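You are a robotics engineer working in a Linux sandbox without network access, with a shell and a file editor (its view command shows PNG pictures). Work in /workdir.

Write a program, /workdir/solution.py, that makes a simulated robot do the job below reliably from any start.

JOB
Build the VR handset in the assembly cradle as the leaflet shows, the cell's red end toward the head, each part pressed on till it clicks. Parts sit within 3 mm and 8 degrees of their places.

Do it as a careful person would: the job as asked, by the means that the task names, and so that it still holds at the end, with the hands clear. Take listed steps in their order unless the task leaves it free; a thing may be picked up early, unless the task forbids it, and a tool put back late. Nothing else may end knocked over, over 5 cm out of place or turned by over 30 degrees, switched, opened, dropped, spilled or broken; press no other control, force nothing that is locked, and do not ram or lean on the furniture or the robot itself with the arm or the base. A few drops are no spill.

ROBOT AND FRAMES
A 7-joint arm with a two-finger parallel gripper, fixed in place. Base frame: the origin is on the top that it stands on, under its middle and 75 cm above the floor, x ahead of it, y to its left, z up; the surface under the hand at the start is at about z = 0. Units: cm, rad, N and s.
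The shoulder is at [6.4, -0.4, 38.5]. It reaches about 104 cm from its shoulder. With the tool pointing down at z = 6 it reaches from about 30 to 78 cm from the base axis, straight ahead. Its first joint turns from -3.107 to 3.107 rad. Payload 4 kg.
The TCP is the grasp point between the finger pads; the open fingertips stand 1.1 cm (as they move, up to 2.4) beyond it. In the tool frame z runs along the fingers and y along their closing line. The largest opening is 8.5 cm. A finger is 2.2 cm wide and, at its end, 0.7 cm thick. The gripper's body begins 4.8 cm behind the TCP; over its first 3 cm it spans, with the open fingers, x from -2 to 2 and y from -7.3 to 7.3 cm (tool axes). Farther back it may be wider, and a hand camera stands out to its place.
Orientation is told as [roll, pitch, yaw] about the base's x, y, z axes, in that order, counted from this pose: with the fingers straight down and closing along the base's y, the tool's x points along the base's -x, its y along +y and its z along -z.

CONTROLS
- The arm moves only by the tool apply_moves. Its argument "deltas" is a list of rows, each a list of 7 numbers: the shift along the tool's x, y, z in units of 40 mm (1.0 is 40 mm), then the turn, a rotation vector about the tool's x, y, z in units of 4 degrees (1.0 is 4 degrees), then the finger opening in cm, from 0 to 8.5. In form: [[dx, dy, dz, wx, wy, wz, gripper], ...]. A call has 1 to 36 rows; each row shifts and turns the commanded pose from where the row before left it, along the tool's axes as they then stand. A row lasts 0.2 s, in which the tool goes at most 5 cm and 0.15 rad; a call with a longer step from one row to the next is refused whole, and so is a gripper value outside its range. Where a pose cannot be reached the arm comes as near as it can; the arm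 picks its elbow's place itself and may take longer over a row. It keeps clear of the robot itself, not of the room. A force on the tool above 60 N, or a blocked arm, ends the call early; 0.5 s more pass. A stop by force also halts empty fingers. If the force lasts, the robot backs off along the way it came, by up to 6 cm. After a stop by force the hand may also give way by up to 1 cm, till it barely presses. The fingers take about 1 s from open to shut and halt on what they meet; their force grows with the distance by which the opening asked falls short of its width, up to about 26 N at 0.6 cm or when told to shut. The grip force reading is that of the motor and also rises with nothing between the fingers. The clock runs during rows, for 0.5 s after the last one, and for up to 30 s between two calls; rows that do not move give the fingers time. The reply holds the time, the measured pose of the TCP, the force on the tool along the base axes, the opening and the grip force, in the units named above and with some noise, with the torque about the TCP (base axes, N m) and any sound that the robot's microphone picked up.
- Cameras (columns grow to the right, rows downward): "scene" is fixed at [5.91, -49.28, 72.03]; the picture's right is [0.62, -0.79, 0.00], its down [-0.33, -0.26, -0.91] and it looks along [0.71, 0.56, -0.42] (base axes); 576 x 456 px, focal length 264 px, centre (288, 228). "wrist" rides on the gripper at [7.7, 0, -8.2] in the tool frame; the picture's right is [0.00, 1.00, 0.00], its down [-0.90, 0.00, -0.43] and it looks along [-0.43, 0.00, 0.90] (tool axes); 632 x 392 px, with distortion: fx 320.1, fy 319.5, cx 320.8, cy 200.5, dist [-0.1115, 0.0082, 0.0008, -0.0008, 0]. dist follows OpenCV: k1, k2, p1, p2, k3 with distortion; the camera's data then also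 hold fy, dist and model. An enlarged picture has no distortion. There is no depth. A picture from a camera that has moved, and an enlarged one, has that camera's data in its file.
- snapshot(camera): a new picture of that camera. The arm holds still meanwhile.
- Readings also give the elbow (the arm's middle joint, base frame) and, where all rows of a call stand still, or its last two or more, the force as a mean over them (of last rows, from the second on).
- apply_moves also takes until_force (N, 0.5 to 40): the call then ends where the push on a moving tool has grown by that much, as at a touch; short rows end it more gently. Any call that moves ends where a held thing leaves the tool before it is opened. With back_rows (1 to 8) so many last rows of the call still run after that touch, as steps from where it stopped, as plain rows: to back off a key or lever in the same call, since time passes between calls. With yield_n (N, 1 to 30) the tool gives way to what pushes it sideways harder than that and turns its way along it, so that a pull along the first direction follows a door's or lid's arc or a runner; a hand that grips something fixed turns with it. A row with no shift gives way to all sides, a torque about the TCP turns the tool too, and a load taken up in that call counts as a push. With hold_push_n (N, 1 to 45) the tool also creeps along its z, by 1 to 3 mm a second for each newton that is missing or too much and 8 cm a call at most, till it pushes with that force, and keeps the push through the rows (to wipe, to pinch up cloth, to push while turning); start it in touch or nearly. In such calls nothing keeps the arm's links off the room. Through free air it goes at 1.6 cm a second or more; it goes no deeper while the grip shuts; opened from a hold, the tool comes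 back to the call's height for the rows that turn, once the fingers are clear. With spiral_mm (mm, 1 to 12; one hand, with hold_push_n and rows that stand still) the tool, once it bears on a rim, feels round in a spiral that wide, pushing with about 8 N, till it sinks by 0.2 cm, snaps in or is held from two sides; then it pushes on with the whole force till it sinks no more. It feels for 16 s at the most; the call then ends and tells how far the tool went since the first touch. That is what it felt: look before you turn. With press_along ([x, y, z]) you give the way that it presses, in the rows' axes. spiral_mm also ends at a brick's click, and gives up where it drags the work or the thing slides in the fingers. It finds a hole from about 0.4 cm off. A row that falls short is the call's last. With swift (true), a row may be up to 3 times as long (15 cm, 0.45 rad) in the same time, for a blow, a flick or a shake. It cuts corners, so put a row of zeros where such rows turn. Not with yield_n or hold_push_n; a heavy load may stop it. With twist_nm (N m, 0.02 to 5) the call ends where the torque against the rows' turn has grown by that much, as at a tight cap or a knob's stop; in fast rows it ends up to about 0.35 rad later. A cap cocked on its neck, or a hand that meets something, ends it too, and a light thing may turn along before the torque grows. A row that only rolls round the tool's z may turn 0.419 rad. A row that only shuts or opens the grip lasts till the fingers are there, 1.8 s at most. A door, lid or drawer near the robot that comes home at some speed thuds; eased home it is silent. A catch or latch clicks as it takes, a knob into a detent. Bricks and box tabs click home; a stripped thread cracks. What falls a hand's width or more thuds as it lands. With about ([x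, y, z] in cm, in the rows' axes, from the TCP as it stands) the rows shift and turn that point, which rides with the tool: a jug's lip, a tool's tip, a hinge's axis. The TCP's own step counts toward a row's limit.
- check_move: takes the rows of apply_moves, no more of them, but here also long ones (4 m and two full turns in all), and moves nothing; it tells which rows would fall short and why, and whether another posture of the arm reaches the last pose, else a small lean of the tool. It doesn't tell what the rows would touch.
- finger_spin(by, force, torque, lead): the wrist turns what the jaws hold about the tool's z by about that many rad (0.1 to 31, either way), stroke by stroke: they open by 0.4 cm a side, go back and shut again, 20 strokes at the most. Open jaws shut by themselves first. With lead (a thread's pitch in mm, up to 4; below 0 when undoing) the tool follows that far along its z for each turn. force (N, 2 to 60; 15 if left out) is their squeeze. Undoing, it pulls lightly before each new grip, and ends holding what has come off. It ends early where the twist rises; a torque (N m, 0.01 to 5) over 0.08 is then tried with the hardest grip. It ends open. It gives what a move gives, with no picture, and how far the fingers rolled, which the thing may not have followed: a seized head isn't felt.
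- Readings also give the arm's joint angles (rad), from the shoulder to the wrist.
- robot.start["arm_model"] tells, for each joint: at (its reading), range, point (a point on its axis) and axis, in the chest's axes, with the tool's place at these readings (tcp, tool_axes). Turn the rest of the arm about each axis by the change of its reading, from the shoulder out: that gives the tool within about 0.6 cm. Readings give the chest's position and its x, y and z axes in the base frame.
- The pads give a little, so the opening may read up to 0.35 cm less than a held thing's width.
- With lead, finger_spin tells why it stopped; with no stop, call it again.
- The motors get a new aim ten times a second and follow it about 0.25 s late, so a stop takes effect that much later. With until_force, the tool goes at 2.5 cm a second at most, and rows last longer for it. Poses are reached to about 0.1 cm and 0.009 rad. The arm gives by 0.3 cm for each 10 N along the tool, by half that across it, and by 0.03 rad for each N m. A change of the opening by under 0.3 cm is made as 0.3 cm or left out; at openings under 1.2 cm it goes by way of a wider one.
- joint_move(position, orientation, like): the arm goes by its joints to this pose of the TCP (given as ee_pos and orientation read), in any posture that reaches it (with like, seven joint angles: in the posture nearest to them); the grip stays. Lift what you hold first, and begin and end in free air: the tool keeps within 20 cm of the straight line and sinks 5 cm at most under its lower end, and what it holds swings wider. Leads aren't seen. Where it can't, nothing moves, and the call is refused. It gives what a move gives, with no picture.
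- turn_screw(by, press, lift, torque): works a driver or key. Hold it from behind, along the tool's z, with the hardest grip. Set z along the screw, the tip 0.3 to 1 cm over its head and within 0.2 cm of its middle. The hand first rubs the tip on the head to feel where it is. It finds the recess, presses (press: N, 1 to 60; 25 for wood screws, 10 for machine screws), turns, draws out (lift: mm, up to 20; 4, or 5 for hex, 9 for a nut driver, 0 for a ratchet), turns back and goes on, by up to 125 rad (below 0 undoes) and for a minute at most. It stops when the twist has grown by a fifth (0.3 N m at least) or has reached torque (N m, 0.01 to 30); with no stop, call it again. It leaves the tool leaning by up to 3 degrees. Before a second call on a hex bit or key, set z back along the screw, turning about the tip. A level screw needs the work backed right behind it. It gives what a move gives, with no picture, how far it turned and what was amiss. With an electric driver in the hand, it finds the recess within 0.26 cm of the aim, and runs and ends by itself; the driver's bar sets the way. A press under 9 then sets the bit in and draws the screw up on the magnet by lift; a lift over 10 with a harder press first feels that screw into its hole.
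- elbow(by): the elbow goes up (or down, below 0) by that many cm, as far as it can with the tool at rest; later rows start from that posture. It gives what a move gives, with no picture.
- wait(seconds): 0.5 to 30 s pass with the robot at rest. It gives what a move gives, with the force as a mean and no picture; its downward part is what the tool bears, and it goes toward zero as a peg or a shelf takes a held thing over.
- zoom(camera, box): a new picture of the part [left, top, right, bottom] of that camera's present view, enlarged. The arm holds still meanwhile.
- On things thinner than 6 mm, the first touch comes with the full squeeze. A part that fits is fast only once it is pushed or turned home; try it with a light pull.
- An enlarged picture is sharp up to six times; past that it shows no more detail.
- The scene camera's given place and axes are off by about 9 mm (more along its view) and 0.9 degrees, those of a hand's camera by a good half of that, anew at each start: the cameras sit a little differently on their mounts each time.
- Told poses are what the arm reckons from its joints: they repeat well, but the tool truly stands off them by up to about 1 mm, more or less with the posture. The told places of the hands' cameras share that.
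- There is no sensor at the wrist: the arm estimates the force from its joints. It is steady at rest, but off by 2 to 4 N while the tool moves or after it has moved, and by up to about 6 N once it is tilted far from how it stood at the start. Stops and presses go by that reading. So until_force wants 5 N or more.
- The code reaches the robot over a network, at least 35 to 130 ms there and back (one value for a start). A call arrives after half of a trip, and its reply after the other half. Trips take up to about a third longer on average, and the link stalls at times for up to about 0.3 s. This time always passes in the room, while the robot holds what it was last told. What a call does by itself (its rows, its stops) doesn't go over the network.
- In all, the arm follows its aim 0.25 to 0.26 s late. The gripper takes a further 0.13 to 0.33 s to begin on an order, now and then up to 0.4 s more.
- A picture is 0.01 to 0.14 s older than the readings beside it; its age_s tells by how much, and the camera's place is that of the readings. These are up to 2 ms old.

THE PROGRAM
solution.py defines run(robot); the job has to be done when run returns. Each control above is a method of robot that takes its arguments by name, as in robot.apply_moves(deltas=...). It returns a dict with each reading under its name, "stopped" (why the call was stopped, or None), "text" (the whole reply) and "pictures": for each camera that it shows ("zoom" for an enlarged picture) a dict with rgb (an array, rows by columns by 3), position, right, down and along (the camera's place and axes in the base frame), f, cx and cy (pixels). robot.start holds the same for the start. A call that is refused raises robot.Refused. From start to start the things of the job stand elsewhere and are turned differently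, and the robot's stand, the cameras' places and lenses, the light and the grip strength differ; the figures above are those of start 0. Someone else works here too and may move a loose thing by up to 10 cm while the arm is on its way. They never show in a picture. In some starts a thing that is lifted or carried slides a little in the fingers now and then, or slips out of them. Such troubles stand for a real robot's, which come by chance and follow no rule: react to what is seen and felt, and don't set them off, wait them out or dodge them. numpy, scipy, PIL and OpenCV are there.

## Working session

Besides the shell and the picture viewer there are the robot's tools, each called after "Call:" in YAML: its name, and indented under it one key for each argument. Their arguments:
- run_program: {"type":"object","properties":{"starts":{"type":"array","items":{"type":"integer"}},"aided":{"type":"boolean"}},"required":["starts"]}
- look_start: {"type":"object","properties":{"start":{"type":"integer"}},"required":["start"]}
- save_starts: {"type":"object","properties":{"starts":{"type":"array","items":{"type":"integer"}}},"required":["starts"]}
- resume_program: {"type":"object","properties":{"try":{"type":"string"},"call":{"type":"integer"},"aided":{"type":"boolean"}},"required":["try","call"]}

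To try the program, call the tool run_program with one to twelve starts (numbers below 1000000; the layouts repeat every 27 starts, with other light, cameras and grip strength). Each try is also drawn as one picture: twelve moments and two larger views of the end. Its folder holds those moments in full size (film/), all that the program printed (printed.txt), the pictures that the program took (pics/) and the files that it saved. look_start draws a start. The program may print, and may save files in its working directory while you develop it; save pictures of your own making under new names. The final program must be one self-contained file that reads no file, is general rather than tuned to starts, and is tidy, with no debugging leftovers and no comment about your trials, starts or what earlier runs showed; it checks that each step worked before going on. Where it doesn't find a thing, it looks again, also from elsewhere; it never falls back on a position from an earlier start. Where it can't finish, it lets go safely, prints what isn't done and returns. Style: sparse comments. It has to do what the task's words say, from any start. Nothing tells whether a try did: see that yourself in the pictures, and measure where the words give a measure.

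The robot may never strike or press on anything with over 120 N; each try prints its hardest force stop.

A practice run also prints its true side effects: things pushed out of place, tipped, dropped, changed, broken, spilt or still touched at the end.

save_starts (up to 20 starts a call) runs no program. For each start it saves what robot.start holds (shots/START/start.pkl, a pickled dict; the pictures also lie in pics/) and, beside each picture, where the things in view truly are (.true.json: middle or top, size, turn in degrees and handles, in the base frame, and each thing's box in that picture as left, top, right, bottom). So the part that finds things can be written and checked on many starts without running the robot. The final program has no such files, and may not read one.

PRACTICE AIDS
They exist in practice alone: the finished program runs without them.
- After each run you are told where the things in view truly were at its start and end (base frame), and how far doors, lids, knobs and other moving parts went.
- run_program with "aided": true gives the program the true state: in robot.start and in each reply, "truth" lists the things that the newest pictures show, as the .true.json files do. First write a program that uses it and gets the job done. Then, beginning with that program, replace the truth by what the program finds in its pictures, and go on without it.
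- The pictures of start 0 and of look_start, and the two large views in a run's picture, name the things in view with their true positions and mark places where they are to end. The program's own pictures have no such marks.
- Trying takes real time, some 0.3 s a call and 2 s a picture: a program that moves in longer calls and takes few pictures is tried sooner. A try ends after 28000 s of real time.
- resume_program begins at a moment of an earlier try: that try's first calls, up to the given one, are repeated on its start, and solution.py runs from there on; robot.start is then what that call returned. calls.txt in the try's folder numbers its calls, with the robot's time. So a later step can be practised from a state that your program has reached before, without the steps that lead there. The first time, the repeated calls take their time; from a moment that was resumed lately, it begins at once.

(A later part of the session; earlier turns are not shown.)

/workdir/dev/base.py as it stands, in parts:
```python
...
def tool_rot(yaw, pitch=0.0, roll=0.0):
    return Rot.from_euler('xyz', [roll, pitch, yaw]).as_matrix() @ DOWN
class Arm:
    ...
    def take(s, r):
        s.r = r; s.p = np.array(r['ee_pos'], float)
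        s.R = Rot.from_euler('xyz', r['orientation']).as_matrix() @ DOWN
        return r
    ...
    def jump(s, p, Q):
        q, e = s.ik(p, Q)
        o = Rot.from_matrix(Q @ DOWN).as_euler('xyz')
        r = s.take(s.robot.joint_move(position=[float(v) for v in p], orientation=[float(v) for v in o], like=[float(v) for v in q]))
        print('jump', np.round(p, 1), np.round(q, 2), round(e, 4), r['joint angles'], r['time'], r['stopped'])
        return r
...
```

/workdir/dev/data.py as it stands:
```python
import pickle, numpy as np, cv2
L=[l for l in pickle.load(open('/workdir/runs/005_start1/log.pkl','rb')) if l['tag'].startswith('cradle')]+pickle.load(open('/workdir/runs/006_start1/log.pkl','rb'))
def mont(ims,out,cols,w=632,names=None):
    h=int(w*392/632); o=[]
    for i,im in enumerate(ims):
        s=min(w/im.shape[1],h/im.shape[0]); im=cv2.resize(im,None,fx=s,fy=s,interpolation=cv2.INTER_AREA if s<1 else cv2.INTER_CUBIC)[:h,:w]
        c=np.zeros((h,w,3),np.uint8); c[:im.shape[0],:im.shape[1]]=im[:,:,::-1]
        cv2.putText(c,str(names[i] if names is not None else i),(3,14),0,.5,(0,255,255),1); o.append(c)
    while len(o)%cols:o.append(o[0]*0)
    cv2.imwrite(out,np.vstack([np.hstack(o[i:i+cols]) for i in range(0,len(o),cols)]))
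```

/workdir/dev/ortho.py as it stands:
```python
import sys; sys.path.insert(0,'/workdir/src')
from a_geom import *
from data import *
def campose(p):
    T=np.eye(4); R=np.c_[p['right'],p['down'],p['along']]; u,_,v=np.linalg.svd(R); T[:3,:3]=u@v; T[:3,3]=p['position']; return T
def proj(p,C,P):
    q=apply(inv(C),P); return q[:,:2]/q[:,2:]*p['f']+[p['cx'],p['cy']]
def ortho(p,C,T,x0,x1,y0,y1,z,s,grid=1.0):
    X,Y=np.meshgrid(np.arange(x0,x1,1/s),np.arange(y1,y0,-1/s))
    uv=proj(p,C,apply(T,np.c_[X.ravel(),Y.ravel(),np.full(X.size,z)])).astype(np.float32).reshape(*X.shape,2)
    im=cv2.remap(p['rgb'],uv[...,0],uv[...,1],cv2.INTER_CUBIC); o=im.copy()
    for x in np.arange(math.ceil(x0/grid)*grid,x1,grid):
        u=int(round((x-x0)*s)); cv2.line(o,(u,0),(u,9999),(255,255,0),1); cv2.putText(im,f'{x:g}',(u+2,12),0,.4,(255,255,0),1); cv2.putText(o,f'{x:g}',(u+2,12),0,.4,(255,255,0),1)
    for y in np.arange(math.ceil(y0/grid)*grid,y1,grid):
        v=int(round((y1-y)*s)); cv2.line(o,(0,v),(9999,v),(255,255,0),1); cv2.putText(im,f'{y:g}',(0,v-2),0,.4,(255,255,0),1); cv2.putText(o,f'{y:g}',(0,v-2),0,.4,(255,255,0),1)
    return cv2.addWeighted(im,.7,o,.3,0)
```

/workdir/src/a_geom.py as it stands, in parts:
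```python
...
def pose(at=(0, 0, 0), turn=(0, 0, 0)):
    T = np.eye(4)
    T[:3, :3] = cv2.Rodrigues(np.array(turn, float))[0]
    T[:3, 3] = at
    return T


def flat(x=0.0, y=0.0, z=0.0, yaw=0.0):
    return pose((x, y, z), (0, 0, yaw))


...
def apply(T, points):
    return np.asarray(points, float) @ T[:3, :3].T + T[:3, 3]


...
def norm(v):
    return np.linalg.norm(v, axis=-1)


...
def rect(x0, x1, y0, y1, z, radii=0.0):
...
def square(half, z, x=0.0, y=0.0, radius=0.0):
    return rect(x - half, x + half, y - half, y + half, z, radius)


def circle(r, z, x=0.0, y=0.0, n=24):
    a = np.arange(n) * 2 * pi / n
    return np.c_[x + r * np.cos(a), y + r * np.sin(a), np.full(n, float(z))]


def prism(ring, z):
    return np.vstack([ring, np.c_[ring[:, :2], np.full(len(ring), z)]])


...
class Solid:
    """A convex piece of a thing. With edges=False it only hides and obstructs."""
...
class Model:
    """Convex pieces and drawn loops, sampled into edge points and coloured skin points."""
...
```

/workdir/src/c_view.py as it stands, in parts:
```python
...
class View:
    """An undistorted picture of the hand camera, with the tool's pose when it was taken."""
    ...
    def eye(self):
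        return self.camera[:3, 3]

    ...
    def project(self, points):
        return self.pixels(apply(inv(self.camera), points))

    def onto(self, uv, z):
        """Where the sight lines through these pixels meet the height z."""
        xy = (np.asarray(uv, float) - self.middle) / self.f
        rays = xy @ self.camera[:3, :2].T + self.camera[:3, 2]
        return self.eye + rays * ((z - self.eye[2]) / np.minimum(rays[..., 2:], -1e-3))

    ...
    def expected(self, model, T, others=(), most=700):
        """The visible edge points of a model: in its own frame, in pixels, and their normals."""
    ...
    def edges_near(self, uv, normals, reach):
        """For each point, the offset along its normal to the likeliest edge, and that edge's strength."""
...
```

View /workdir/view/a.png

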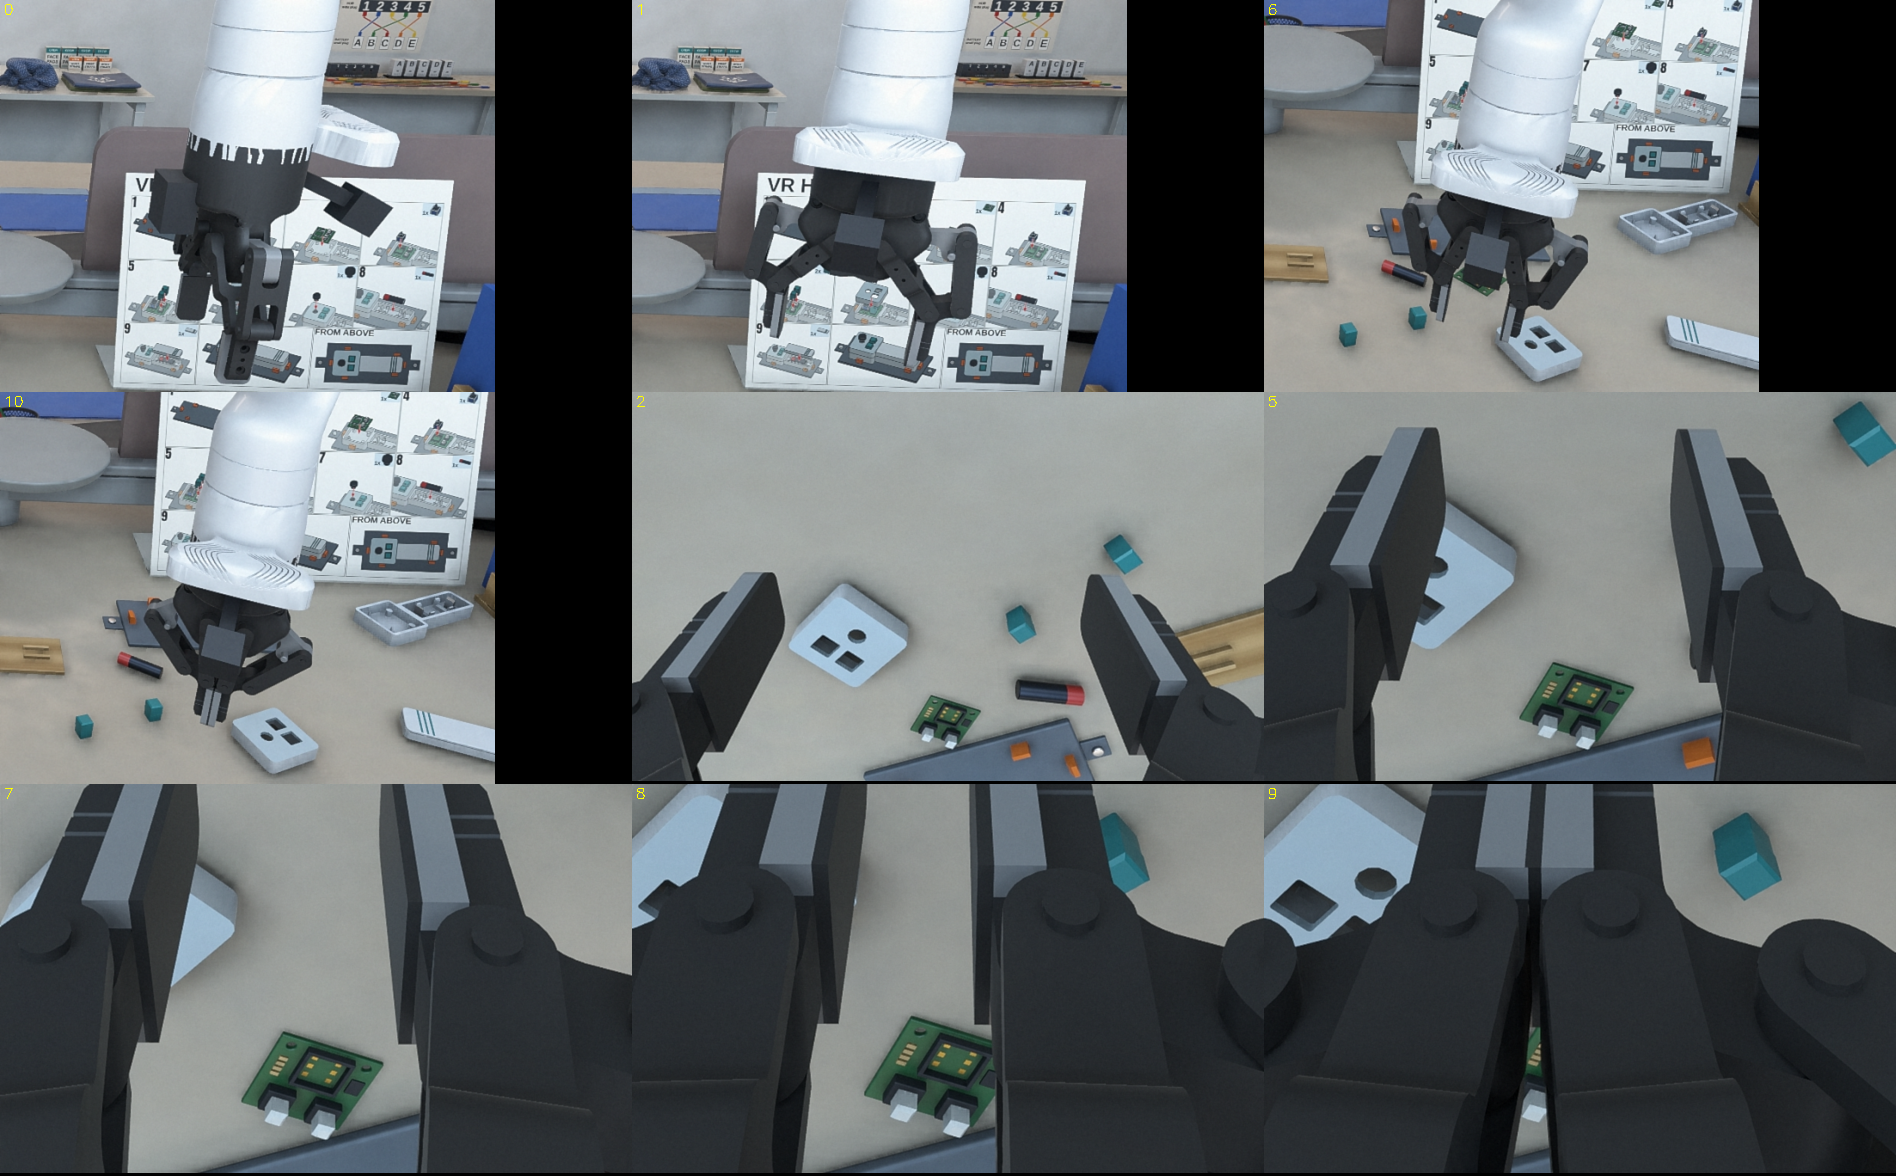

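```bash
cd /workdir; cat dev/base.py > solution.py; cat >> solution.py <<'EOF'
def run(robot):
    a = Arm(robot); pi = math.pi
    a.jump([50,-15,20], tool_rot(pi))
    a.take(robot.wait(seconds=1))
    rng=np.random.default_rng(0); out=[]
    def mv(tag,*rows):
        r=a.take(robot.apply_moves(deltas=[[*(np.array(d[:3])/4).tolist(),*(np.degrees(d[3:])/4).tolist(),8.5] for d in rows]+[[0,0,0,0,0,0,8.5]]*2))
        out.append((tag,np.array(rows),r['ee_pos'],r['orientation'],r['joint angles']))
    mv('0',[0]*6)
    for i in range(20): mv('x',[.03,0,0,0,0,0])
    for i in range(12): mv('y',[0,.03,0,0,0,0])
    for i in range(12): mv('-x',[-.03,0,0,0,0,0])
    for i in range(10): mv('rz',[0,0,0,0,0,.003])
    for i in range(25): mv('rx',[rng.normal()*.5,0,0,0,0,0])
    for i in range(25): mv('rxyz',[*rng.normal(size=3)*.4,0,0,0])
    for i in range(12): mv('z',*[[0,0,.1,0,0,0]]*4)
    pickle.dump(out, open('log.pkl','wb'))
EOF
```

```text
(no output)
```

Call:
run_program:
  starts: [1]
  aided: true

```text
start 1: the program ran to its end; ended at 155 s after 119 calls; force stops 0; side effects: none; picture: runs/008_start1/film.png
truly, at the start (base frame, cm): lower shell middle [78.1, 16.9, 1.0], turned 23.0 degrees; circuit board middle [50.2, 5.6, 0.7], turned 43.0 degrees; square key middle [41.5, -2.3, 1.0], turned 15.0 degrees; square key middle [34.0, -5.1, 1.0], turned 19.0 degrees; face plate middle [52.4, -5.8, 0.9], turned 24.0 degrees; thumb cap middle [53.8, 20.3, 0.8], turned -36.0 degrees; battery cell middle [41.5, 5.0, 0.7], turned -31.0 degrees; battery cover middle [71.0, -3.8, 0.8], turned 160.0 degrees; leaflet middle [67.6, 30.6, 14.2], turned 1.0 degrees; parts rest middle [26.5, 6.5, 0.8], turned 0.0 degrees
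truly, at the end (base frame, cm): lower shell middle [78.1, 16.9, 1.0], turned 23.0 degrees; circuit board middle [50.2, 5.6, 0.7], turned 43.0 degrees; square key middle [41.5, -2.3, 1.0], turned 15.0 degrees; square key middle [34.0, -5.1, 1.0], turned 19.0 degrees; face plate middle [52.4, -5.8, 0.9], turned 24.0 degrees; battery cell middle [41.5, 5.0, 0.7], turned -31.0 degrees; battery cover middle [71.0, -3.8, 0.8], turned 160.0 degrees; parts rest middle [26.5, 6.5, 0.8], turned 0.0 degrees
jump [ 50 -15  20] [-0.33  0.61 -0.    1.74  0.    0.79  0.33] 0.0 [-0.328, 0.609, 0.005, 1.735, -0.002, 0.799, 0.333] 7.4 None
```

```bash
cd /workdir; python3 -c "
import pickle,numpy as np
np.set_printoptions(suppress=True,linewidth=200,precision=2,floatmode='fixed')
o=pickle.load(open('runs/008_start1/log.pkl','rb'))
p0=np.array(o[0][2]); c=np.zeros(6); last=np.zeros(3)
from scipy.spatial.transform import Rotation as R
Q=np.diag([1.,-1,-1]); cp=np.zeros(3)
for t,rows,p,ori,j in o:
    for d in rows: cp+=Q@d[:3]; Q=Q@R.from_rotvec(d[3:]).as_matrix()
    m=np.array(p)-p0
    if t in('rx','rxyz','z','rz') or abs(m-last).max()>.015: print(t,'cmd',Q.T@cp,'step',Q.T@(m-last),'err',Q.T@(m-cp),*[int(round(1000*((v+1)%np.pi-1))) for v in ori])
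    last=m
"
```

```text
x cmd [0.09 0.00 0.00] step [ 0.08 -0.01  0.03] err [-0.01 -0.01  0.03] 0 -3 2
x cmd [0.15 0.00 0.00] step [ 0.10 -0.01  0.00] err [ 0.03 -0.02  0.04] 0 -3 2
x cmd [0.24 0.00 0.00] step [ 0.10 -0.01  0.02] err [ 0.04 -0.03  0.05] 0 -3 2
x cmd [0.33 0.00 0.00] step [0.09 0.02 0.02] err [ 0.04 -0.01  0.06] 0 -3 2
x cmd [0.45 0.00 0.00] step [ 0.11 -0.01  0.00] err [ 0.03 -0.02  0.05] 0 -3 2
x cmd [0.54 0.00 0.00] step [ 0.10 -0.01  0.01] err [ 0.04 -0.03  0.06] 0 -3 2
y cmd [0.60 0.03 0.00] step [0.02 0.11 0.02] err [0.00 0.05 0.07] 0 -3 2
y cmd [0.60 0.15 0.00] step [-0.01  0.10 -0.01] err [-0.01  0.02  0.05] 0 -3 2
y cmd [0.60 0.24 0.00] step [0.01 0.11 0.01] err [0.00 0.04 0.06] 0 -3 2
y cmd [0.60 0.33 0.00] step [0.01 0.08 0.02] err [0.01 0.03 0.07] 0 -3 2
-x cmd [0.51 0.36 0.00] step [-0.09  0.03  0.00] err [0.01 0.03 0.06] 0 -3 2
-x cmd [0.42 0.36 0.00] step [-0.12 -0.01 -0.01] err [-0.02  0.01  0.06] 0 -3 2
-x cmd [0.33 0.36 0.00] step [-0.08  0.00  0.01] err [-0.01  0.01  0.08] 0 -3 2
rz cmd [0.24 0.36 0.00] step [-0.00 -0.01  0.00] err [ 0.08 -0.00  0.08] 0 -3 2
rz cmd [0.24 0.36 0.00] step [-0.11  0.03 -0.01] err [-0.03  0.03  0.07] 0 -4 -8
rz cmd [0.24 0.36 0.00] step [0.00 0.00 0.01] err [-0.03  0.03  0.08] 0 -4 -8
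rz cmd [0.24 0.36 0.00] step [0.00 0.00 0.00] err [-0.03  0.03  0.08] 0 -4 -8
rz cmd [0.25 0.36 0.00] step [0.00 0.00 0.00] err [-0.03  0.03  0.08] 0 -3 -16
rz cmd [0.25 0.36 0.00] step [0.00 0.00 0.00] err [-0.03  0.03  0.08] 0 -3 -16
rz cmd [0.25 0.35 0.00] step [0.00 0.00 0.00] err [-0.03  0.03  0.08] 0 -3 -16
rz cmd [0.25 0.35 0.00] step [0.00 0.00 0.00] err [-0.03  0.03  0.08] 0 -3 -25
rz cmd [0.25 0.35 0.00] step [0.00 0.00 0.00] err [-0.03  0.03  0.08] 0 -3 -25
rz cmd [0.25 0.35 0.00] step [0.00 0.00 0.00] err [-0.03  0.03  0.08] 0 -3 -25
rx cmd [0.31 0.35 0.00] step [ 0.08 -0.02  0.03] err [-0.01  0.01  0.11] 0 -3 -25
rx cmd [0.25 0.35 0.00] step [ 0.01 -0.00 -0.01] err [0.06 0.01 0.10] 0 -3 -25
rx cmd [0.57 0.35 0.00] step [ 0.27  0.00 -0.03] err [0.01 0.01 0.07] 0 -3 -25
rx cmd [0.62 0.35 0.00] step [ 0.00  0.01 -0.01] err [-0.04  0.02  0.06] 0 -3 -25
rx cmd [0.35 0.35 0.00] step [-0.22 -0.01  0.01] err [0.01 0.01 0.07] 0 -3 -25
rx cmd [0.53 0.35 0.00] step [0.17 0.00 0.00] err [-0.00  0.01  0.07] 0 -3 -25
rx cmd [1.19 0.35 0.00] step [ 0.63 -0.02  0.01] err [-0.02 -0.01  0.08] 0 -3 -25
rx cmd [1.66 0.35 0.00] step [ 0.47  0.01 -0.06] err [-0.03 -0.00  0.02] 0 -3 -25
rx cmd [1.31 0.35 0.00] step [-0.32  0.03  0.01] err [0.01 0.03 0.03] 0 -3 -25
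rx cmd [0.67 0.35 0.00] step [-0.58 -0.01  0.03] err [0.06 0.02 0.06] 0 -2 -25
rx cmd [0.36 0.35 0.00] step [-0.37 -0.01  0.04] err [-0.00  0.01  0.10] 0 -3 -25
rx cmd [0.38 0.35 0.00] step [0.00 0.00 0.02] err [-0.02  0.01  0.12] 0 -3 -25
rx cmd [-0.78  0.35  0.00] step [-1.13  0.00 -0.12] err [0.01 0.01 0.00] 0 -3 -25
rx cmd [-0.89  0.35  0.00] step [-0.09  0.02  0.04] err [0.03 0.03 0.04] 0 -3 -25
rx cmd [-1.51  0.35  0.00] step [-0.63 -0.03  0.03] err [0.02 0.00 0.07] 0 -3 -25
rx cmd [-1.88  0.35  0.00] step [-0.35  0.02 -0.07] err [0.04 0.02 0.00] 0 -3 -25
rx cmd [-2.15  0.35  0.00] step [-0.28  0.02  0.03] err [0.03 0.04 0.03] 0 -3 -25
rx cmd [-2.31  0.35  0.00] step [-0.17 -0.04  0.02] err [ 0.02 -0.00  0.05] 0 -3 -25
rx cmd [-2.10  0.35  0.00] step [ 0.20 -0.02  0.02] err [ 0.01 -0.02  0.07] 0 -3 -25
rx cmd [-1.58  0.35  0.00] step [ 0.54 -0.03 -0.01] err [ 0.03 -0.05  0.06] 0 -3 -25
rx cmd [-1.65  0.35  0.00] step [-0.10  0.00 -0.02] err [-0.01 -0.04  0.04] 0 -3 -25
rx cmd [-0.96  0.35  0.00] step [0.72 0.06 0.03] err [0.03 0.02 0.07] 0 -3 -25
rx cmd [-1.29  0.35  0.00] step [-0.32 -0.08  0.00] err [ 0.04 -0.06  0.07] 0 -3 -25
rx cmd [-1.12  0.35  0.00] step [0.19 0.03 0.01] err [ 0.06 -0.03  0.08] 0 -3 -25
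rx cmd [-0.67  0.35  0.00] step [ 0.41  0.01 -0.02] err [ 0.02 -0.02  0.06] 0 -3 -25
rxyz cmd [-0.63  0.06 -0.37] step [ 0.04 -0.27 -0.36] err [0.02 0.00 0.07] 0 -3 -25
rxyz cmd [-0.81  0.14 -0.77] step [-0.22  0.11 -0.44] err [-0.01  0.02  0.03] 0 -3 -25
rxyz cmd [-0.90  0.08 -0.56] step [-0.01 -0.09  0.23] err [ 0.06 -0.00  0.05] 0 -3 -25
rxyz cmd [-0.81  0.22 -0.82] step [ 0.03  0.11 -0.24] err [ 0.01 -0.04  0.07] 0 -3 -25
rxyz cmd [-0.86  0.54 -0.22] step [-0.06  0.29  0.61] err [-0.00 -0.06  0.08] 0 -3 -25
rxyz cmd [-1.37  1.14  0.32] step [-0.47  0.68  0.47] err [0.03 0.02 0.01] 0 -3 -25
rxyz cmd [-1.05  1.25  0.19] step [ 0.30  0.06 -0.08] err [ 0.02 -0.03  0.06] 0 -3 -25
rxyz cmd [-0.47  2.03  0.91] step [0.56 0.83 0.70] err [-0.01  0.02  0.04] 0 -3 -25
rxyz cmd [0.06 2.17 0.43] step [ 0.55  0.10 -0.43] err [ 0.02 -0.02  0.09] 0 -3 -25
rxyz cmd [ 0.05  2.44 -0.09] step [ 0.01  0.25 -0.58] err [ 0.03 -0.03  0.03] 0 -3 -25
rxyz cmd [0.21 2.61 0.19] step [0.17 0.24 0.32] err [0.04 0.04 0.07] 0 -3 -25
rxyz cmd [-0.26  2.34  0.02] step [-0.45 -0.34 -0.17] err [ 0.06 -0.04  0.07] 0 -3 -25
rxyz cmd [-0.73  3.04 -0.18] step [-0.49  0.71 -0.26] err [ 0.04 -0.02  0.01] 0 -2 -25
rxyz cmd [-0.60  2.94  0.45] step [ 0.12 -0.11  0.66] err [ 0.02 -0.03  0.04] 0 -3 -25
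rxyz cmd [-0.07  3.19 -0.43] step [ 0.55  0.29 -0.86] err [0.05 0.01 0.06] 0 -3 -25
rxyz cmd [-0.05  3.46 -0.03] step [0.01 0.24 0.42] err [ 0.03 -0.02  0.08] 0 -3 -25
rxyz cmd [-0.30  4.19 -0.55] step [-0.26  0.74 -0.51] err [ 0.02 -0.01  0.09] 0 -3 -25
rxyz cmd [-0.56  4.57 -0.54] step [-0.27  0.35  0.00] err [ 0.02 -0.04  0.08] 0 -3 -25
rxyz cmd [ 0.24  4.64 -0.79] step [ 0.79  0.15 -0.30] err [0.01 0.03 0.03] 0 -3 -25
rxyz cmd [ 0.09  4.20 -1.30] step [-0.14 -0.46 -0.47] err [0.02 0.01 0.07] 0 -3 -25
rxyz cmd [ 0.34  4.44 -0.78] step [0.27 0.19 0.54] err [ 0.03 -0.03  0.09] 0 -3 -25
rxyz cmd [ 0.04  5.11 -0.90] step [-0.33  0.71 -0.15] err [0.00 0.01 0.06] 0 -3 -25
rxyz cmd [ 0.67  4.94 -1.19] step [ 0.69 -0.18 -0.24] err [0.07 0.00 0.11] 0 -3 -25
rxyz cmd [ 0.77  5.35 -1.13] step [0.01 0.39 0.03] err [-0.02 -0.02  0.08] 0 -3 -25
rxyz cmd [ 0.53  4.82 -1.69] step [-0.17 -0.55 -0.54] err [ 0.05 -0.03  0.10] 0 -3 -25
z cmd [ 0.53  4.82 -1.29] step [0.03 0.03 0.36] err [ 0.08 -0.00  0.06] 0 -3 -25
z cmd [ 0.53  4.82 -0.89] step [-0.03  0.00  0.40] err [ 0.05 -0.00  0.06] 0 -3 -25
z cmd [ 0.53  4.82 -0.49] step [ 0.01 -0.00  0.42] err [ 0.06 -0.00  0.08] 0 -3 -25
z cmd [ 0.53  4.82 -0.09] step [0.00 0.01 0.37] err [0.06 0.01 0.05] 0 -3 -25
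z cmd [0.53 4.82 0.31] step [-0.01 -0.01  0.41] err [ 0.05 -0.00  0.06] 0 -3 -25
z cmd [0.53 4.82 0.71] step [ 0.01 -0.01  0.38] err [ 0.06 -0.01  0.04] 0 -3 -25
z cmd [0.53 4.82 1.11] step [0.01 0.02 0.47] err [0.07 0.01 0.11] 0 -3 -25
z cmd [0.53 4.82 1.51] step [-0.07  0.02  0.33] err [0.00 0.03 0.04] 0 -3 -25
z cmd [0.53 4.82 1.91] step [ 0.02 -0.00  0.50] err [0.02 0.03 0.14] 0 -3 -25
z cmd [0.53 4.82 2.31] step [0.03 0.01 0.34] err [0.05 0.04 0.08] 0 -3 -25
z cmd [0.53 4.82 2.71] step [ 0.02 -0.07  0.38] err [ 0.07 -0.03  0.06] 0 -3 -25
z cmd [0.53 4.82 3.11] step [-0.02  0.02  0.38] err [ 0.05 -0.01  0.04] 0 -3 -25
```

```bash
cd /workdir
cd dev; cat > obst.py <<'EOF'
from pm import *
from data import *
from ortho import campose
from scipy.optimize import least_squares
E=pickle.load(open('fit.pkl','rb'))[0]
def und(p,f=280):
    K=np.array([[p['f']*.996,0,p['cx']-.5],[0,p['fy']*.996,p['cy']-.5],[0,0,1]]); K2=np.array([[f*1.5,0,473.5],[0,f*1.5,293.5],[0,0,1]])
    m=cv2.initUndistortRectifyMap(K,p['dist'],None,K2,(948,588),cv2.CV_32FC1)
    return dict(p,rgb=cv2.remap(p['rgb'],*m,cv2.INTER_CUBIC),f=f*1.5,cx=474,cy=294)
W=[View(und(L[i]['pic']),campose(L[i]['pic']),E) for i in (58,59,60,61)]
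if __name__=='__main__':
    ims=[]
    for v in W:
        im=v.rgb.astype(np.uint8).copy()
        for x in range(0,948,100):
            for y in range(0,588,100): cv2.drawMarker(im,(x,y),(255,0,0),0,7)
        ims.append(im)
    mont(ims,'../view/a.png',2,948)
EOF
python3 obst.py
```

```text
(no output)
```

View /workdir/view/a.png

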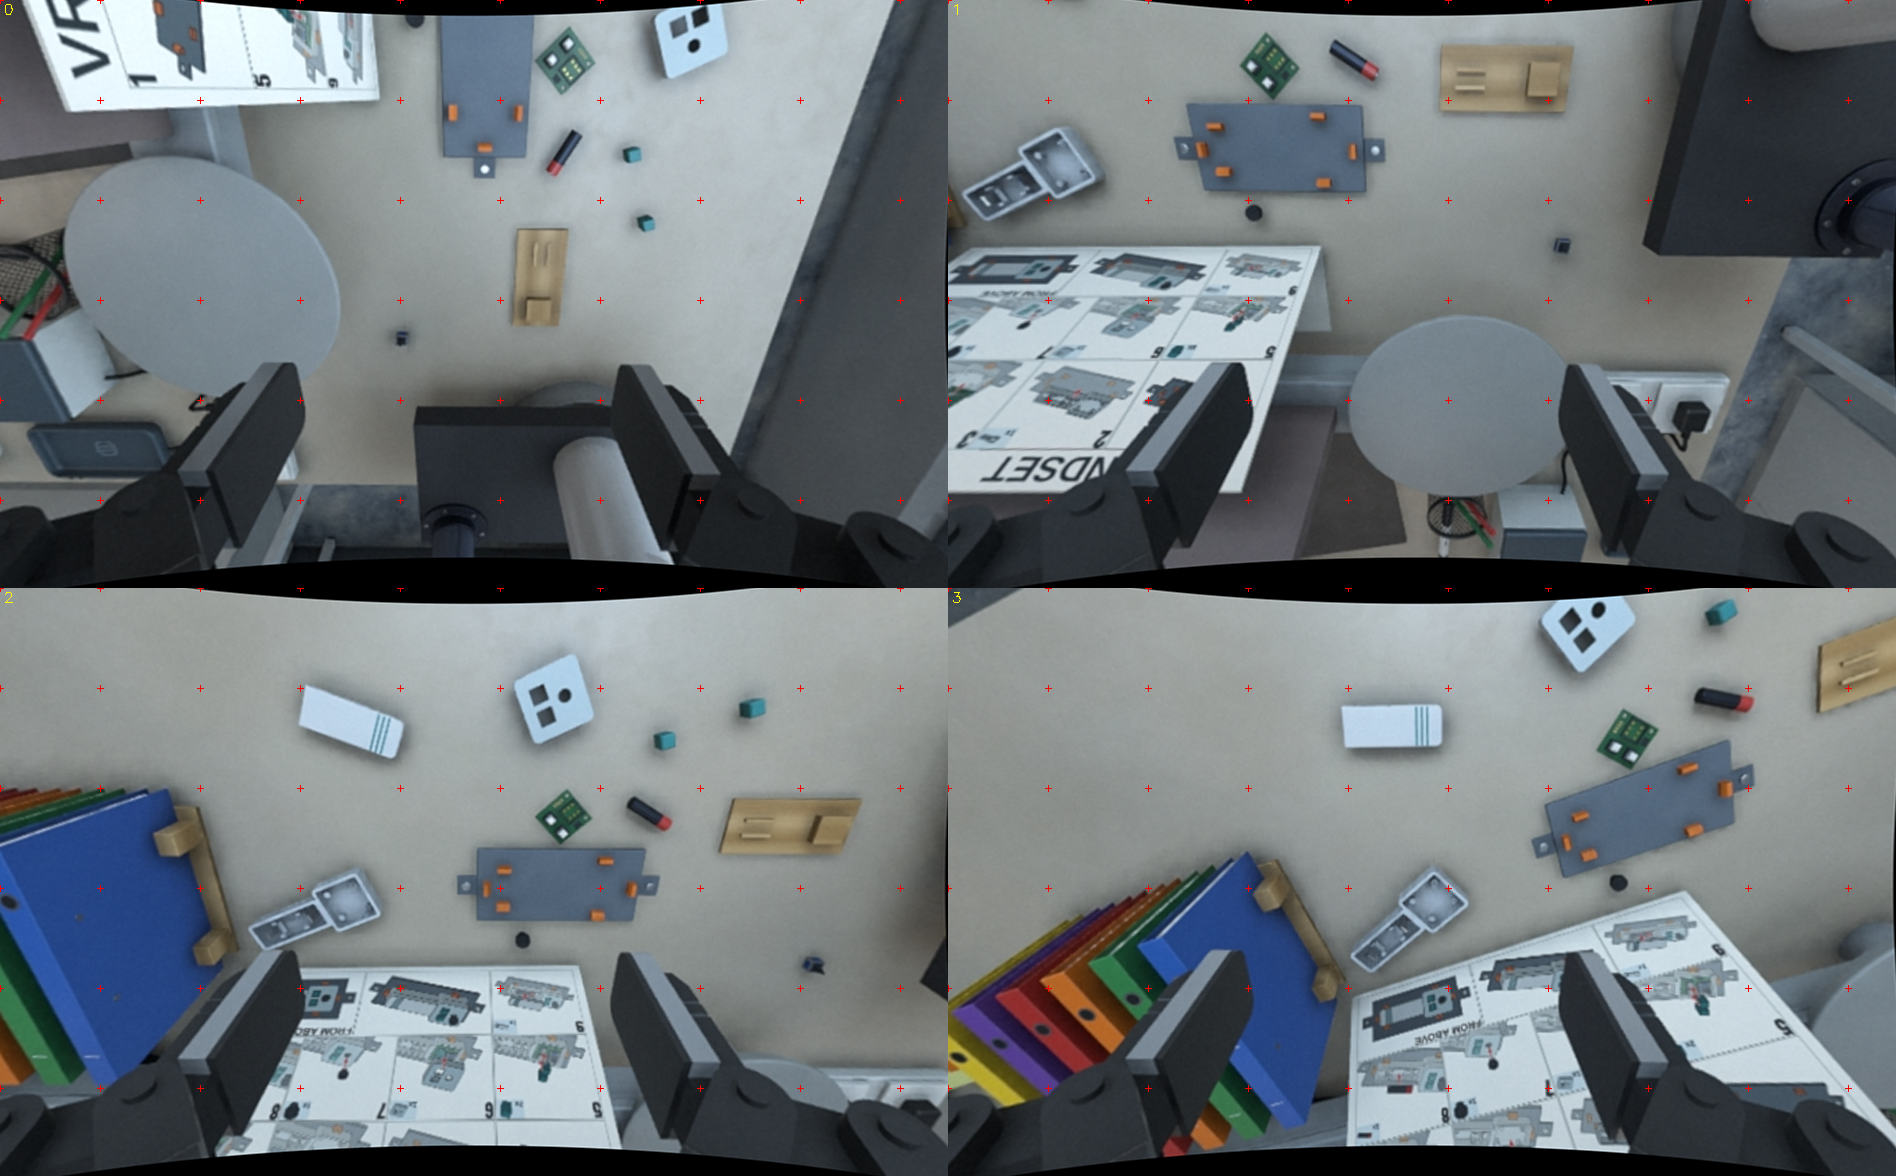

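```bash
cd /workdir/dev; cat > obst2.py <<'EOF'
from obst import *
np.set_printoptions(suppress=True,precision=1)
def loc(u,v): i=(u>=948)+2*(v>=588); return i,np.array([u%948,v%588],float)
def tri(*px):
    o=[loc(*p) for p in px]; r=least_squares(lambda x:np.concatenate([W[i].project(x)-uv for i,uv in o]),W[o[0][0]].onto(o[0][1],5)); return r.x,abs(r.fun).max().round(1)
def on(p,z): i,uv=loc(*p); return W[i].onto(uv,z)
print('leaf bl',tri((379,100),(1321,246),(579,966),(1685,892)),'br',on((1353,997),.2)); print('leaf tl',tri((67,110),(1241,492)),'foot',on((1331,330),.2))
print('binder tf',tri((0,847),(1139,943)),'bf',tri((169,790),(1248,851)),'tb',tri((103,1088),(1306,1131)),'tb2',tri((85,1078),(1287,1125)))
print('rack',on((199,808),0),on((238,947),0),on((1279,860),0),on((1345,985),0),'post',tri((154,832),(1252,889)))
print('base',tri((416,427),(1660,254)),tri((415,407),(1644,244)), 'pole',tri((455,525),(1868,208)))
rim=[(150,157),(230,170),(300,222),(339,300),(325,360),(65,240),(90,178),(100,335),(160,382),(1460,315),(1390,337),(1349,405),(1380,465),(1460,494),(1530,475),(1540,338)]
r=least_squares(lambda x:[norm(on(p,x[2])[:2]-x[:2])/x[3]-1 for p in rim],[35,45,10,12]); print('disc',r.x,abs(r.fun).max())
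print('divider',tri((170,138),(1330,409)),'beam',on((1290,354),0),on((253,178),0))
print('edge',on((893,0),0),on((740,425),0),on((330,485),0),on((1790,260),0),'strip',on((1728,374),0),on((1610,372),0))
print('rest',on((1441,45),.4),on((1573,45),.4),on((1565,111),.4))
T=flat(26.5,6.5); v=View(L[51]['pic'],campose(L[51]['pic']),E); v2=View(L[52]['pic'],campose(L[52]['pic']),E)
k=632/400
for a,b in [((539,961),(943,937)),((647,962),(1047,937)),((565,905),(967,899)),((621,905),(1021,899)),((567,953),(969,936)),((571,762),(970,773)),((573,822),(972,828)),((614,762),(1015,773))]:
    a=(np.array(a)-[400,744])*k; b=(np.array(b)-[800,744])*k
    print((v.onto(a,.4)-[26.5,6.5,0]),(v.onto(a,1.5)-[26.5,6.5,0]))
import json
seen={}
for s in range(27):
  for c in('scene','wrist'):
    for t in json.load(open(f'../shots/{s}/pics/000_{c}.true.json'))['things']: seen.setdefault(t['name'],(s,t.get('centre'),t.get('size'),t.get('foot_top_z')))
print({k:v for k,v in seen.items() if 'blue' in k or 'sort' in k})
EOF
python3 obst2.py
```

```text
leaf bl (array([46.6, 24.3,  0.6]), np.float64(1.0)) br [88.6 25.2  0.2]
leaf tl (array([46.5, 32. , 28.4]), np.float64(0.5)) foot [46.5 36.1  0.2]
binder tf (array([102.2,   6. ,   7.6]), np.float64(2.1)) bf (array([90.7,  2.6,  0.2]), np.float64(0.8)) tb (array([87.1, 20.2, 21.5]), np.float64(2.6)) tb2 (array([88.7, 19.7, 21. ]), np.float64(2.0))
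rack [88.4  4.6  0. ] [88.5 22.1  0. ] [88.2  4.7  0. ] [88.9 23.2  0. ] post (array([89.9,  5.4,  5. ]), np.float64(1.6))
base (array([12.4, 21.1, 11.1]), np.float64(0.3)) (array([11.6, 21.7,  6.6]), np.float64(0.7)) pole (array([-5.8, 16.8, 10.2]), np.float64(0.1))
disc [29.7 40.2 11.7 12.7] 0.03654579294602023
divider (array([44.1, 38.1, 13.4]), np.float64(1.6)) beam [52.5 40.   0. ] [38.5 39.4  0. ]
edge [ 55.4 -25.1   0. ] [  2.9 -25.3   0. ] [-10.4  37.7   0. ] [-10.1  25.6   0. ] strip [-8.  42.5  0. ] [ 8.4 42.4  0. ]
rest [32.9  3.5  0.4] [20.   3.4  0.4] [19.9  9.3  0.4]
[-6.5  2.9  0.4] [-5.7  2.8  1.5]
[-6.5 -3.1  0.4] [-5.7 -3.   1.5]
[-2.9  1.4  0.4] [-2.2  1.3  1.5]
[-2.9 -1.5  0.4] [-2.2 -1.5  1.5]
[-5.9  1.3  0.4] [-5.1  1.3  1.5]
[4.7 0.9 0.4] [5.  0.9 1.5]
[1.8 0.9 0.4] [2.2 0.8 1.5]
[ 4.7 -1.   0.4] [ 5.  -1.   1.5]
{'blue binder': (7, [86.5, 28.5, 9.2], [2.2, 16.8, 22.2], [0.8, 17.6]), 'slotted sorter': (10, [-7.5, -28.5, 2.5], [28.4, 18.0, 5.0], [0.0, 5.0])}
```

```bash
cd /workdir
cat > src/b_models.py <<'EOF'


# ---------------------------------------------------------------- the things of the job
# A part's origin is under its middle; once fitted, its x points from the head to the handle's end.

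def cradle_shape():
    plate = [rect(-9.14 + d, 9.14 - d, -4.45 + d, 4.45 - d, z, 0.2)
             for d, z in ((0, 0.15), (0, 0.45), (0.03, 0.55), (0.1, 0.62), (0.2, 0.65))]
    solids = [Solid("slate", *plate), Solid("slate", box(-11.33, 11.33, -1.17, 1.17, 0, 0.28))]
    stop = np.vstack([box(0, 0.72, -0.7, 0.7, 0.65, 1.22), rect(0.28, 0.72, -0.7, 0.7, 1.64)])
    for s in (1, -1):
        for x, y, yaw in ((7.63 * s, 0, (1 - s) * pi / 2), (-4.65, 2.95 * s, s * pi / 2), (6.35, 1.84 * s, s * pi / 2)):
            solids.append(Solid("orange", apply(flat(x, y, 0, yaw), stop)))
    return solids, []


def shell_shape():
    head, handle = rect(-7.55, -1.75, -2.9, 2.9, 2, 0.55), rect(-1.75, 7.55, -1.8, 1.8, 2, (0.6, 0, 0, 0.6))
    solids = [Solid("shade", prism(ring * (1, 1, 0), 0.3), edges=False) for ring in (head, handle)]
    walls = [(-7.55, -7.19, -2.6, 2.6), (-2.11, -1.75, -2.6, 2.6), (-2, -1.35, -1.7, 1.7), (7.14, 7.55, -1.45, 1.45)]
    loops = [np.vstack([head, handle[5:], handle[:5]]), square(2.54, 2, -4.65, 0, 0.2),
             rect(-1.345, 7.135, -1.44, 1.44, 2, 0.2)]
    for s in (1, -1):
        walls += [(-7.25, -2.05, 2.54 * s, 2.9 * s), (-2, 7.2, 1.44 * s, 1.8 * s)]
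        solids += [Solid("shade", prism(circle(0.355, 0.3, x, 1.6 * s, 12), 1.47)) for x in (-6.36, -2.95)]
        loops += [rect(x - 0.3, x + 0.3, 0.87 * s, 1.045 * s, 2) for x in (1.15, 4.35)]
    return solids + [Solid("pale", box(*wall, 0, 1.99), edges=False) for wall in walls], loops


def board_shape():
    solids = [Solid("green", prism(square(2.14, 0), 0.16)), Solid("black", box(-1, -0.2, 1.3, 1.9, 0.16, 0.26))]
    solids += [Solid("black", apply(flat(-1, 0, 0, k * pi / 2), box(0.85, 1, -1, 1, 0.16, 0.46)), edges=False)
               for k in range(4)]
    loops = [square(half, z, -1) for half in (0.845, 1.0) for z in (0.16, 0.46)]
    loops += [rect(x - 0.08, x + 0.08, -1.81, -1.47, 0.26) for x in (-1.02, -0.72, -0.42, -0.12)]
    for s in (1, -1):
        solids.append(Solid("black", prism(square(0.59, 0.16, 1.1, s), 0.565)))
        solids.append(Solid("pale", prism(square(0.355, 0.565, 1.1, s), 1.085), square(0.305, 1.32, 1.1, s)))
        loops += [circle(0.217, 0.16, -1.72, 1.61 * s, 10)] + [square(0.11, 0.165, x, s / 2) for x in (-1.5, -1, -0.5)]
    return solids, loops


def module_shape():
    solids = [Solid("metal", prism(square(0.8, 0), 1.12)),
              Solid("black", prism(square(0.63, 1.1), 1.13), edges=False),
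              Solid("black", prism(circle(0.366, 1.12, n=12), 1.66)),
              Solid("black", prism(circle(0.203, 1.66, n=12), 2.21), circle(0.1, 2.39, n=12))]
    panel = [(0.81, y, z) for y, z in ((-0.505, 0.21), (0.505, 0.21), (0.505, 0.98), (-0.505, 0.98))]
    return solids, [square(0.63, 1.13)] + [apply(flat(yaw=k * pi / 2), panel) for k in range(4)]


def key_shape():
    return [Solid("teal", square(0.635, 0), square(0.651, 1.78), square(0.53, 1.9))], []


def plate_shape():
    solids = [Solid("pale", prism(square(2.9, 0.4, radius=0.52), 1.8)),
              Solid("shade", prism(square(2.45, 0), 0.4), edges=False)]
    holes = [circle(0.612, 1.805, -1, 0, 12)] + [square(0.736, 1.805, 1.1, s, 0.08) for s in (1, -1)]
    return solids + [Solid("hole", prism(hole, 1.7), edges=False) for hole in holes], holes


def cap_shape():
    rings = [circle(r, z) for r, z in ((0.77, 0.69), (0.86, 0.73), (0.905, 0.82), (0.905, 1.36), (0.85, 1.49),
                                       (0.7, 1.56))]
    return [Solid("black", prism(circle(0.55, 0), 0.75)), Solid("black", *rings)], []


def cell_shape():
    lying = pose((0, 0, 0.7), (0, pi / 2, 0))
    pieces = (("metal", 0.25, -2.5, -2.325), ("red", 0.68, -2.325, -1.085), ("black", 0.68, -1.085, 2.5))
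    return [Solid(colour, apply(lying, prism(circle(r, a), b))) for colour, r, a, b in pieces], []


def cover_shape():
    solids = [Solid("pale", prism(rect(-4.6, 4.6, -1.79, 1.79, 0.42, (0.6, 0, 0, 0.6)), 1.48)),
              Solid("shade", box(-4.1, 4.1, -1.3, 1.3, 0, 0.42), edges=False)]
    stripes = [rect(x - 0.094, x + 0.094, -1.695, 1.695, 1.54) for x in (2.215, 2.715, 3.215)]
    return solids + [Solid("stripe", prism(stripe, 1.45), edges=False) for stripe in stripes], stripes


def rest_shape():
    pieces = [(-6.5, 6.5, -3, 3, 0, 0.3), (-5.1, -2.3, -1.4, 1.4, 0.3, 1.5), (2.2, 5, 0.75, 1.1, 0.3, 1),
              (2.2, 5, -1.1, -0.75, 0.3, 1)]
    return [Solid("wood", box(*piece)) for piece in pieces], []


def leaflet_shape():
    sheet = Solid("paper", rect(-21, 21, -5.95, -5.65, 0.05), rect(-21, 21, 1.8, 2.1, 28.45))
    return [sheet, Solid("any", rect(-21, 21, -5.6, 5.9, 0), rect(-20, 20, 1, 1.1, 24), edges=False)], []


def binders_shape():
    return [Solid("blue", box(-1.1, 1.1, -11.1, 11.1, 0.8, 17.6)),
            Solid("any", box(1.2, 26, -11, 11, 0.8, 17.5), edges=False),
            Solid("wood", box(-3.2, 25.2, -9, 9, 0, 0.8)),
            Solid("wood", box(-3, -1.3, 5.6, 7.6, 0.8, 5)), Solid("wood", box(-3, -1.3, -7.6, -5.6, 0.8, 5))], []


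def stand_shape():
    return [Solid("grey", prism(circle(12.5, 11, n=48), 12)), Solid("any", prism(circle(4, 0), 11), edges=False)], []
EOF
cat >> src/c_view.py <<'EOF'

    def match(self, model, T, reach, others=()):
        """Pairs the model's visible edge points with picture edges at most `reach` cm away."""
        points, uv, normals = self.expected(model, T, others)
        if len(points) < 8:
            return None
        pixels = max(1.5, reach * self.f / norm(T[:3, 3] - self.eye))
        offsets, strength = self.edges_near(uv, normals, pixels)
        return Match(self, points, uv + offsets[:, None] * normals, normals, strength, pixels)


class Match:
    def __init__(self, view, points, found, normals, strength, reach):
        self.view, self.points, self.found, self.normals, self.strength = view, points, found, normals, strength
        self.scale = max(0.7, reach / 2.5)

    def misses(self, to_camera, zoom=1.0):
        uv = self.view.pixels(apply(to_camera, self.points) * (zoom, zoom, 1))
        return ((uv - self.found) * self.normals).sum(1) / self.scale


def robust_fit(misses, strength, x, spread):
    """Gauss-Newton steps on edge misses, with x drawn toward zero as its spread says."""
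    for _ in range(3):
        r = misses(x)
        J = np.array([(misses(x + 1e-5 * e) - r) / 1e-5 for e in np.eye(len(x))]).T
        w = 0.4 * (strength / (1 + r * r)) ** 2
        prior = 1 / np.square(spread)
        x = x - np.linalg.solve(J.T @ (J * w[:, None]) + np.diag(prior), J.T @ (w * r) + prior * x)
    return x


def refine(views, model, start, spread, reaches=(0.25, 0.15, 0.08, 0.05, 0.03), others=(), axes=np.eye(4)):
    """Fits a model's pose to the pictures. Returns it with the share of its edges that were found."""
    pivot = axes.copy()
    pivot[:3, 3] = apply(start, model.centre)
    rest = inv(pivot) @ start

    def moved(x):
        return pivot @ pose(x[:3], x[3:]) @ rest

    def misses(x):
        T = moved(x)
        return np.concatenate([m.misses(inv(m.view.camera) @ T) for m in matches])

    x = np.zeros(6)
    for reach in reaches:
        matches = [m for m in (view.match(model, moved(x), reach, others) for view in views) if m]
        if not matches:
            return start, 0.0
        strength = np.concatenate([m.strength for m in matches])
        x = robust_fit(misses, strength, x, spread)
    return moved(x), float(np.mean(np.minimum(1.5 * strength, 1) / (1 + misses(x) ** 4)))
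EOF
cd dev; cat > obst3.py <<'EOF'
from obst import *
import json,time
exec(open('/workdir/src/b_models.py').read())
np.set_printoptions(suppress=True,precision=2)
# disc from the start pictures of unrotated layouts, in start 1's desk frame
VS=list(W[:2])
for s in (0,3,4,8,13,15,26,16):
    d=pickle.load(open(f'../shots/{s}/start.pkl','rb')); t=json.load(open(f'../shots/{s}/pics/000_wrist.true.json'))['things']
    pot=[x for x in t if x['name']=='pen pot'][0]['centre']; p=d['pictures']['wrist']
    VS.append(View(und(p),flat(29.5-pot[0],60-pot[1])@campose(p),np.eye(4)))
res=[]
for r in (11,11.5,12,12.5,13):
  for z in (10,11,12,13,14):
    m=Model([Solid('grey',prism(circle(r,z-.1,n=48),z),edges=False)],[circle(r,z,n=48)],.6)
    o=[refine([v],m,flat(29.6,40.5),[3,3,.001,.001,.001,.001],(3,2,2,1,.5,.3)) for v in VS]
    P=np.array([T[:2,3] for T,s in o]); res.append((np.mean([s for T,s in o]),r,z,np.median(P,0),np.median(abs(P-np.median(P,0)),0)))
for x in sorted(res,key=lambda x:-x[0])[:6]: print(x)
ms=[(Model(*f(),.4),T) for f,T in [(leaflet_shape,flat(67.6,30.6,0,.02)),(binders_shape,flat(91.5,13.5)),(rest_shape,flat(26.5,6.5)),(stand_shape,flat(29.6,40.5))]]
ims=[]
for v in W[1:]+[View(L[52]['pic'],campose(L[52]['pic']),E)]:
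    im=v.rgb.astype(np.uint8).copy()
    for m,T in ms:
        for u in v.expected(m,T)[1]: cv2.circle(im,tuple((u*16).astype(int)),10,(255,0,255),-1,cv2.LINE_AA,4)
    ims.append(im)
mont(ims,'../view/a.png',2,800)
EOF
python3 obst3.py
```

```text
Traceback (most recent call last):
  File "/workdir/dev/obst3.py", line 9, in <module>
    pot=[x for x in t if x['name']=='pen pot'][0]['centre']; p=d['pictures']['wrist']
        ~~~~~~~~~~~~~~~~~~~~~~~~~~~~~~~~~~~~~~^^^
IndexError: list index out of range
```

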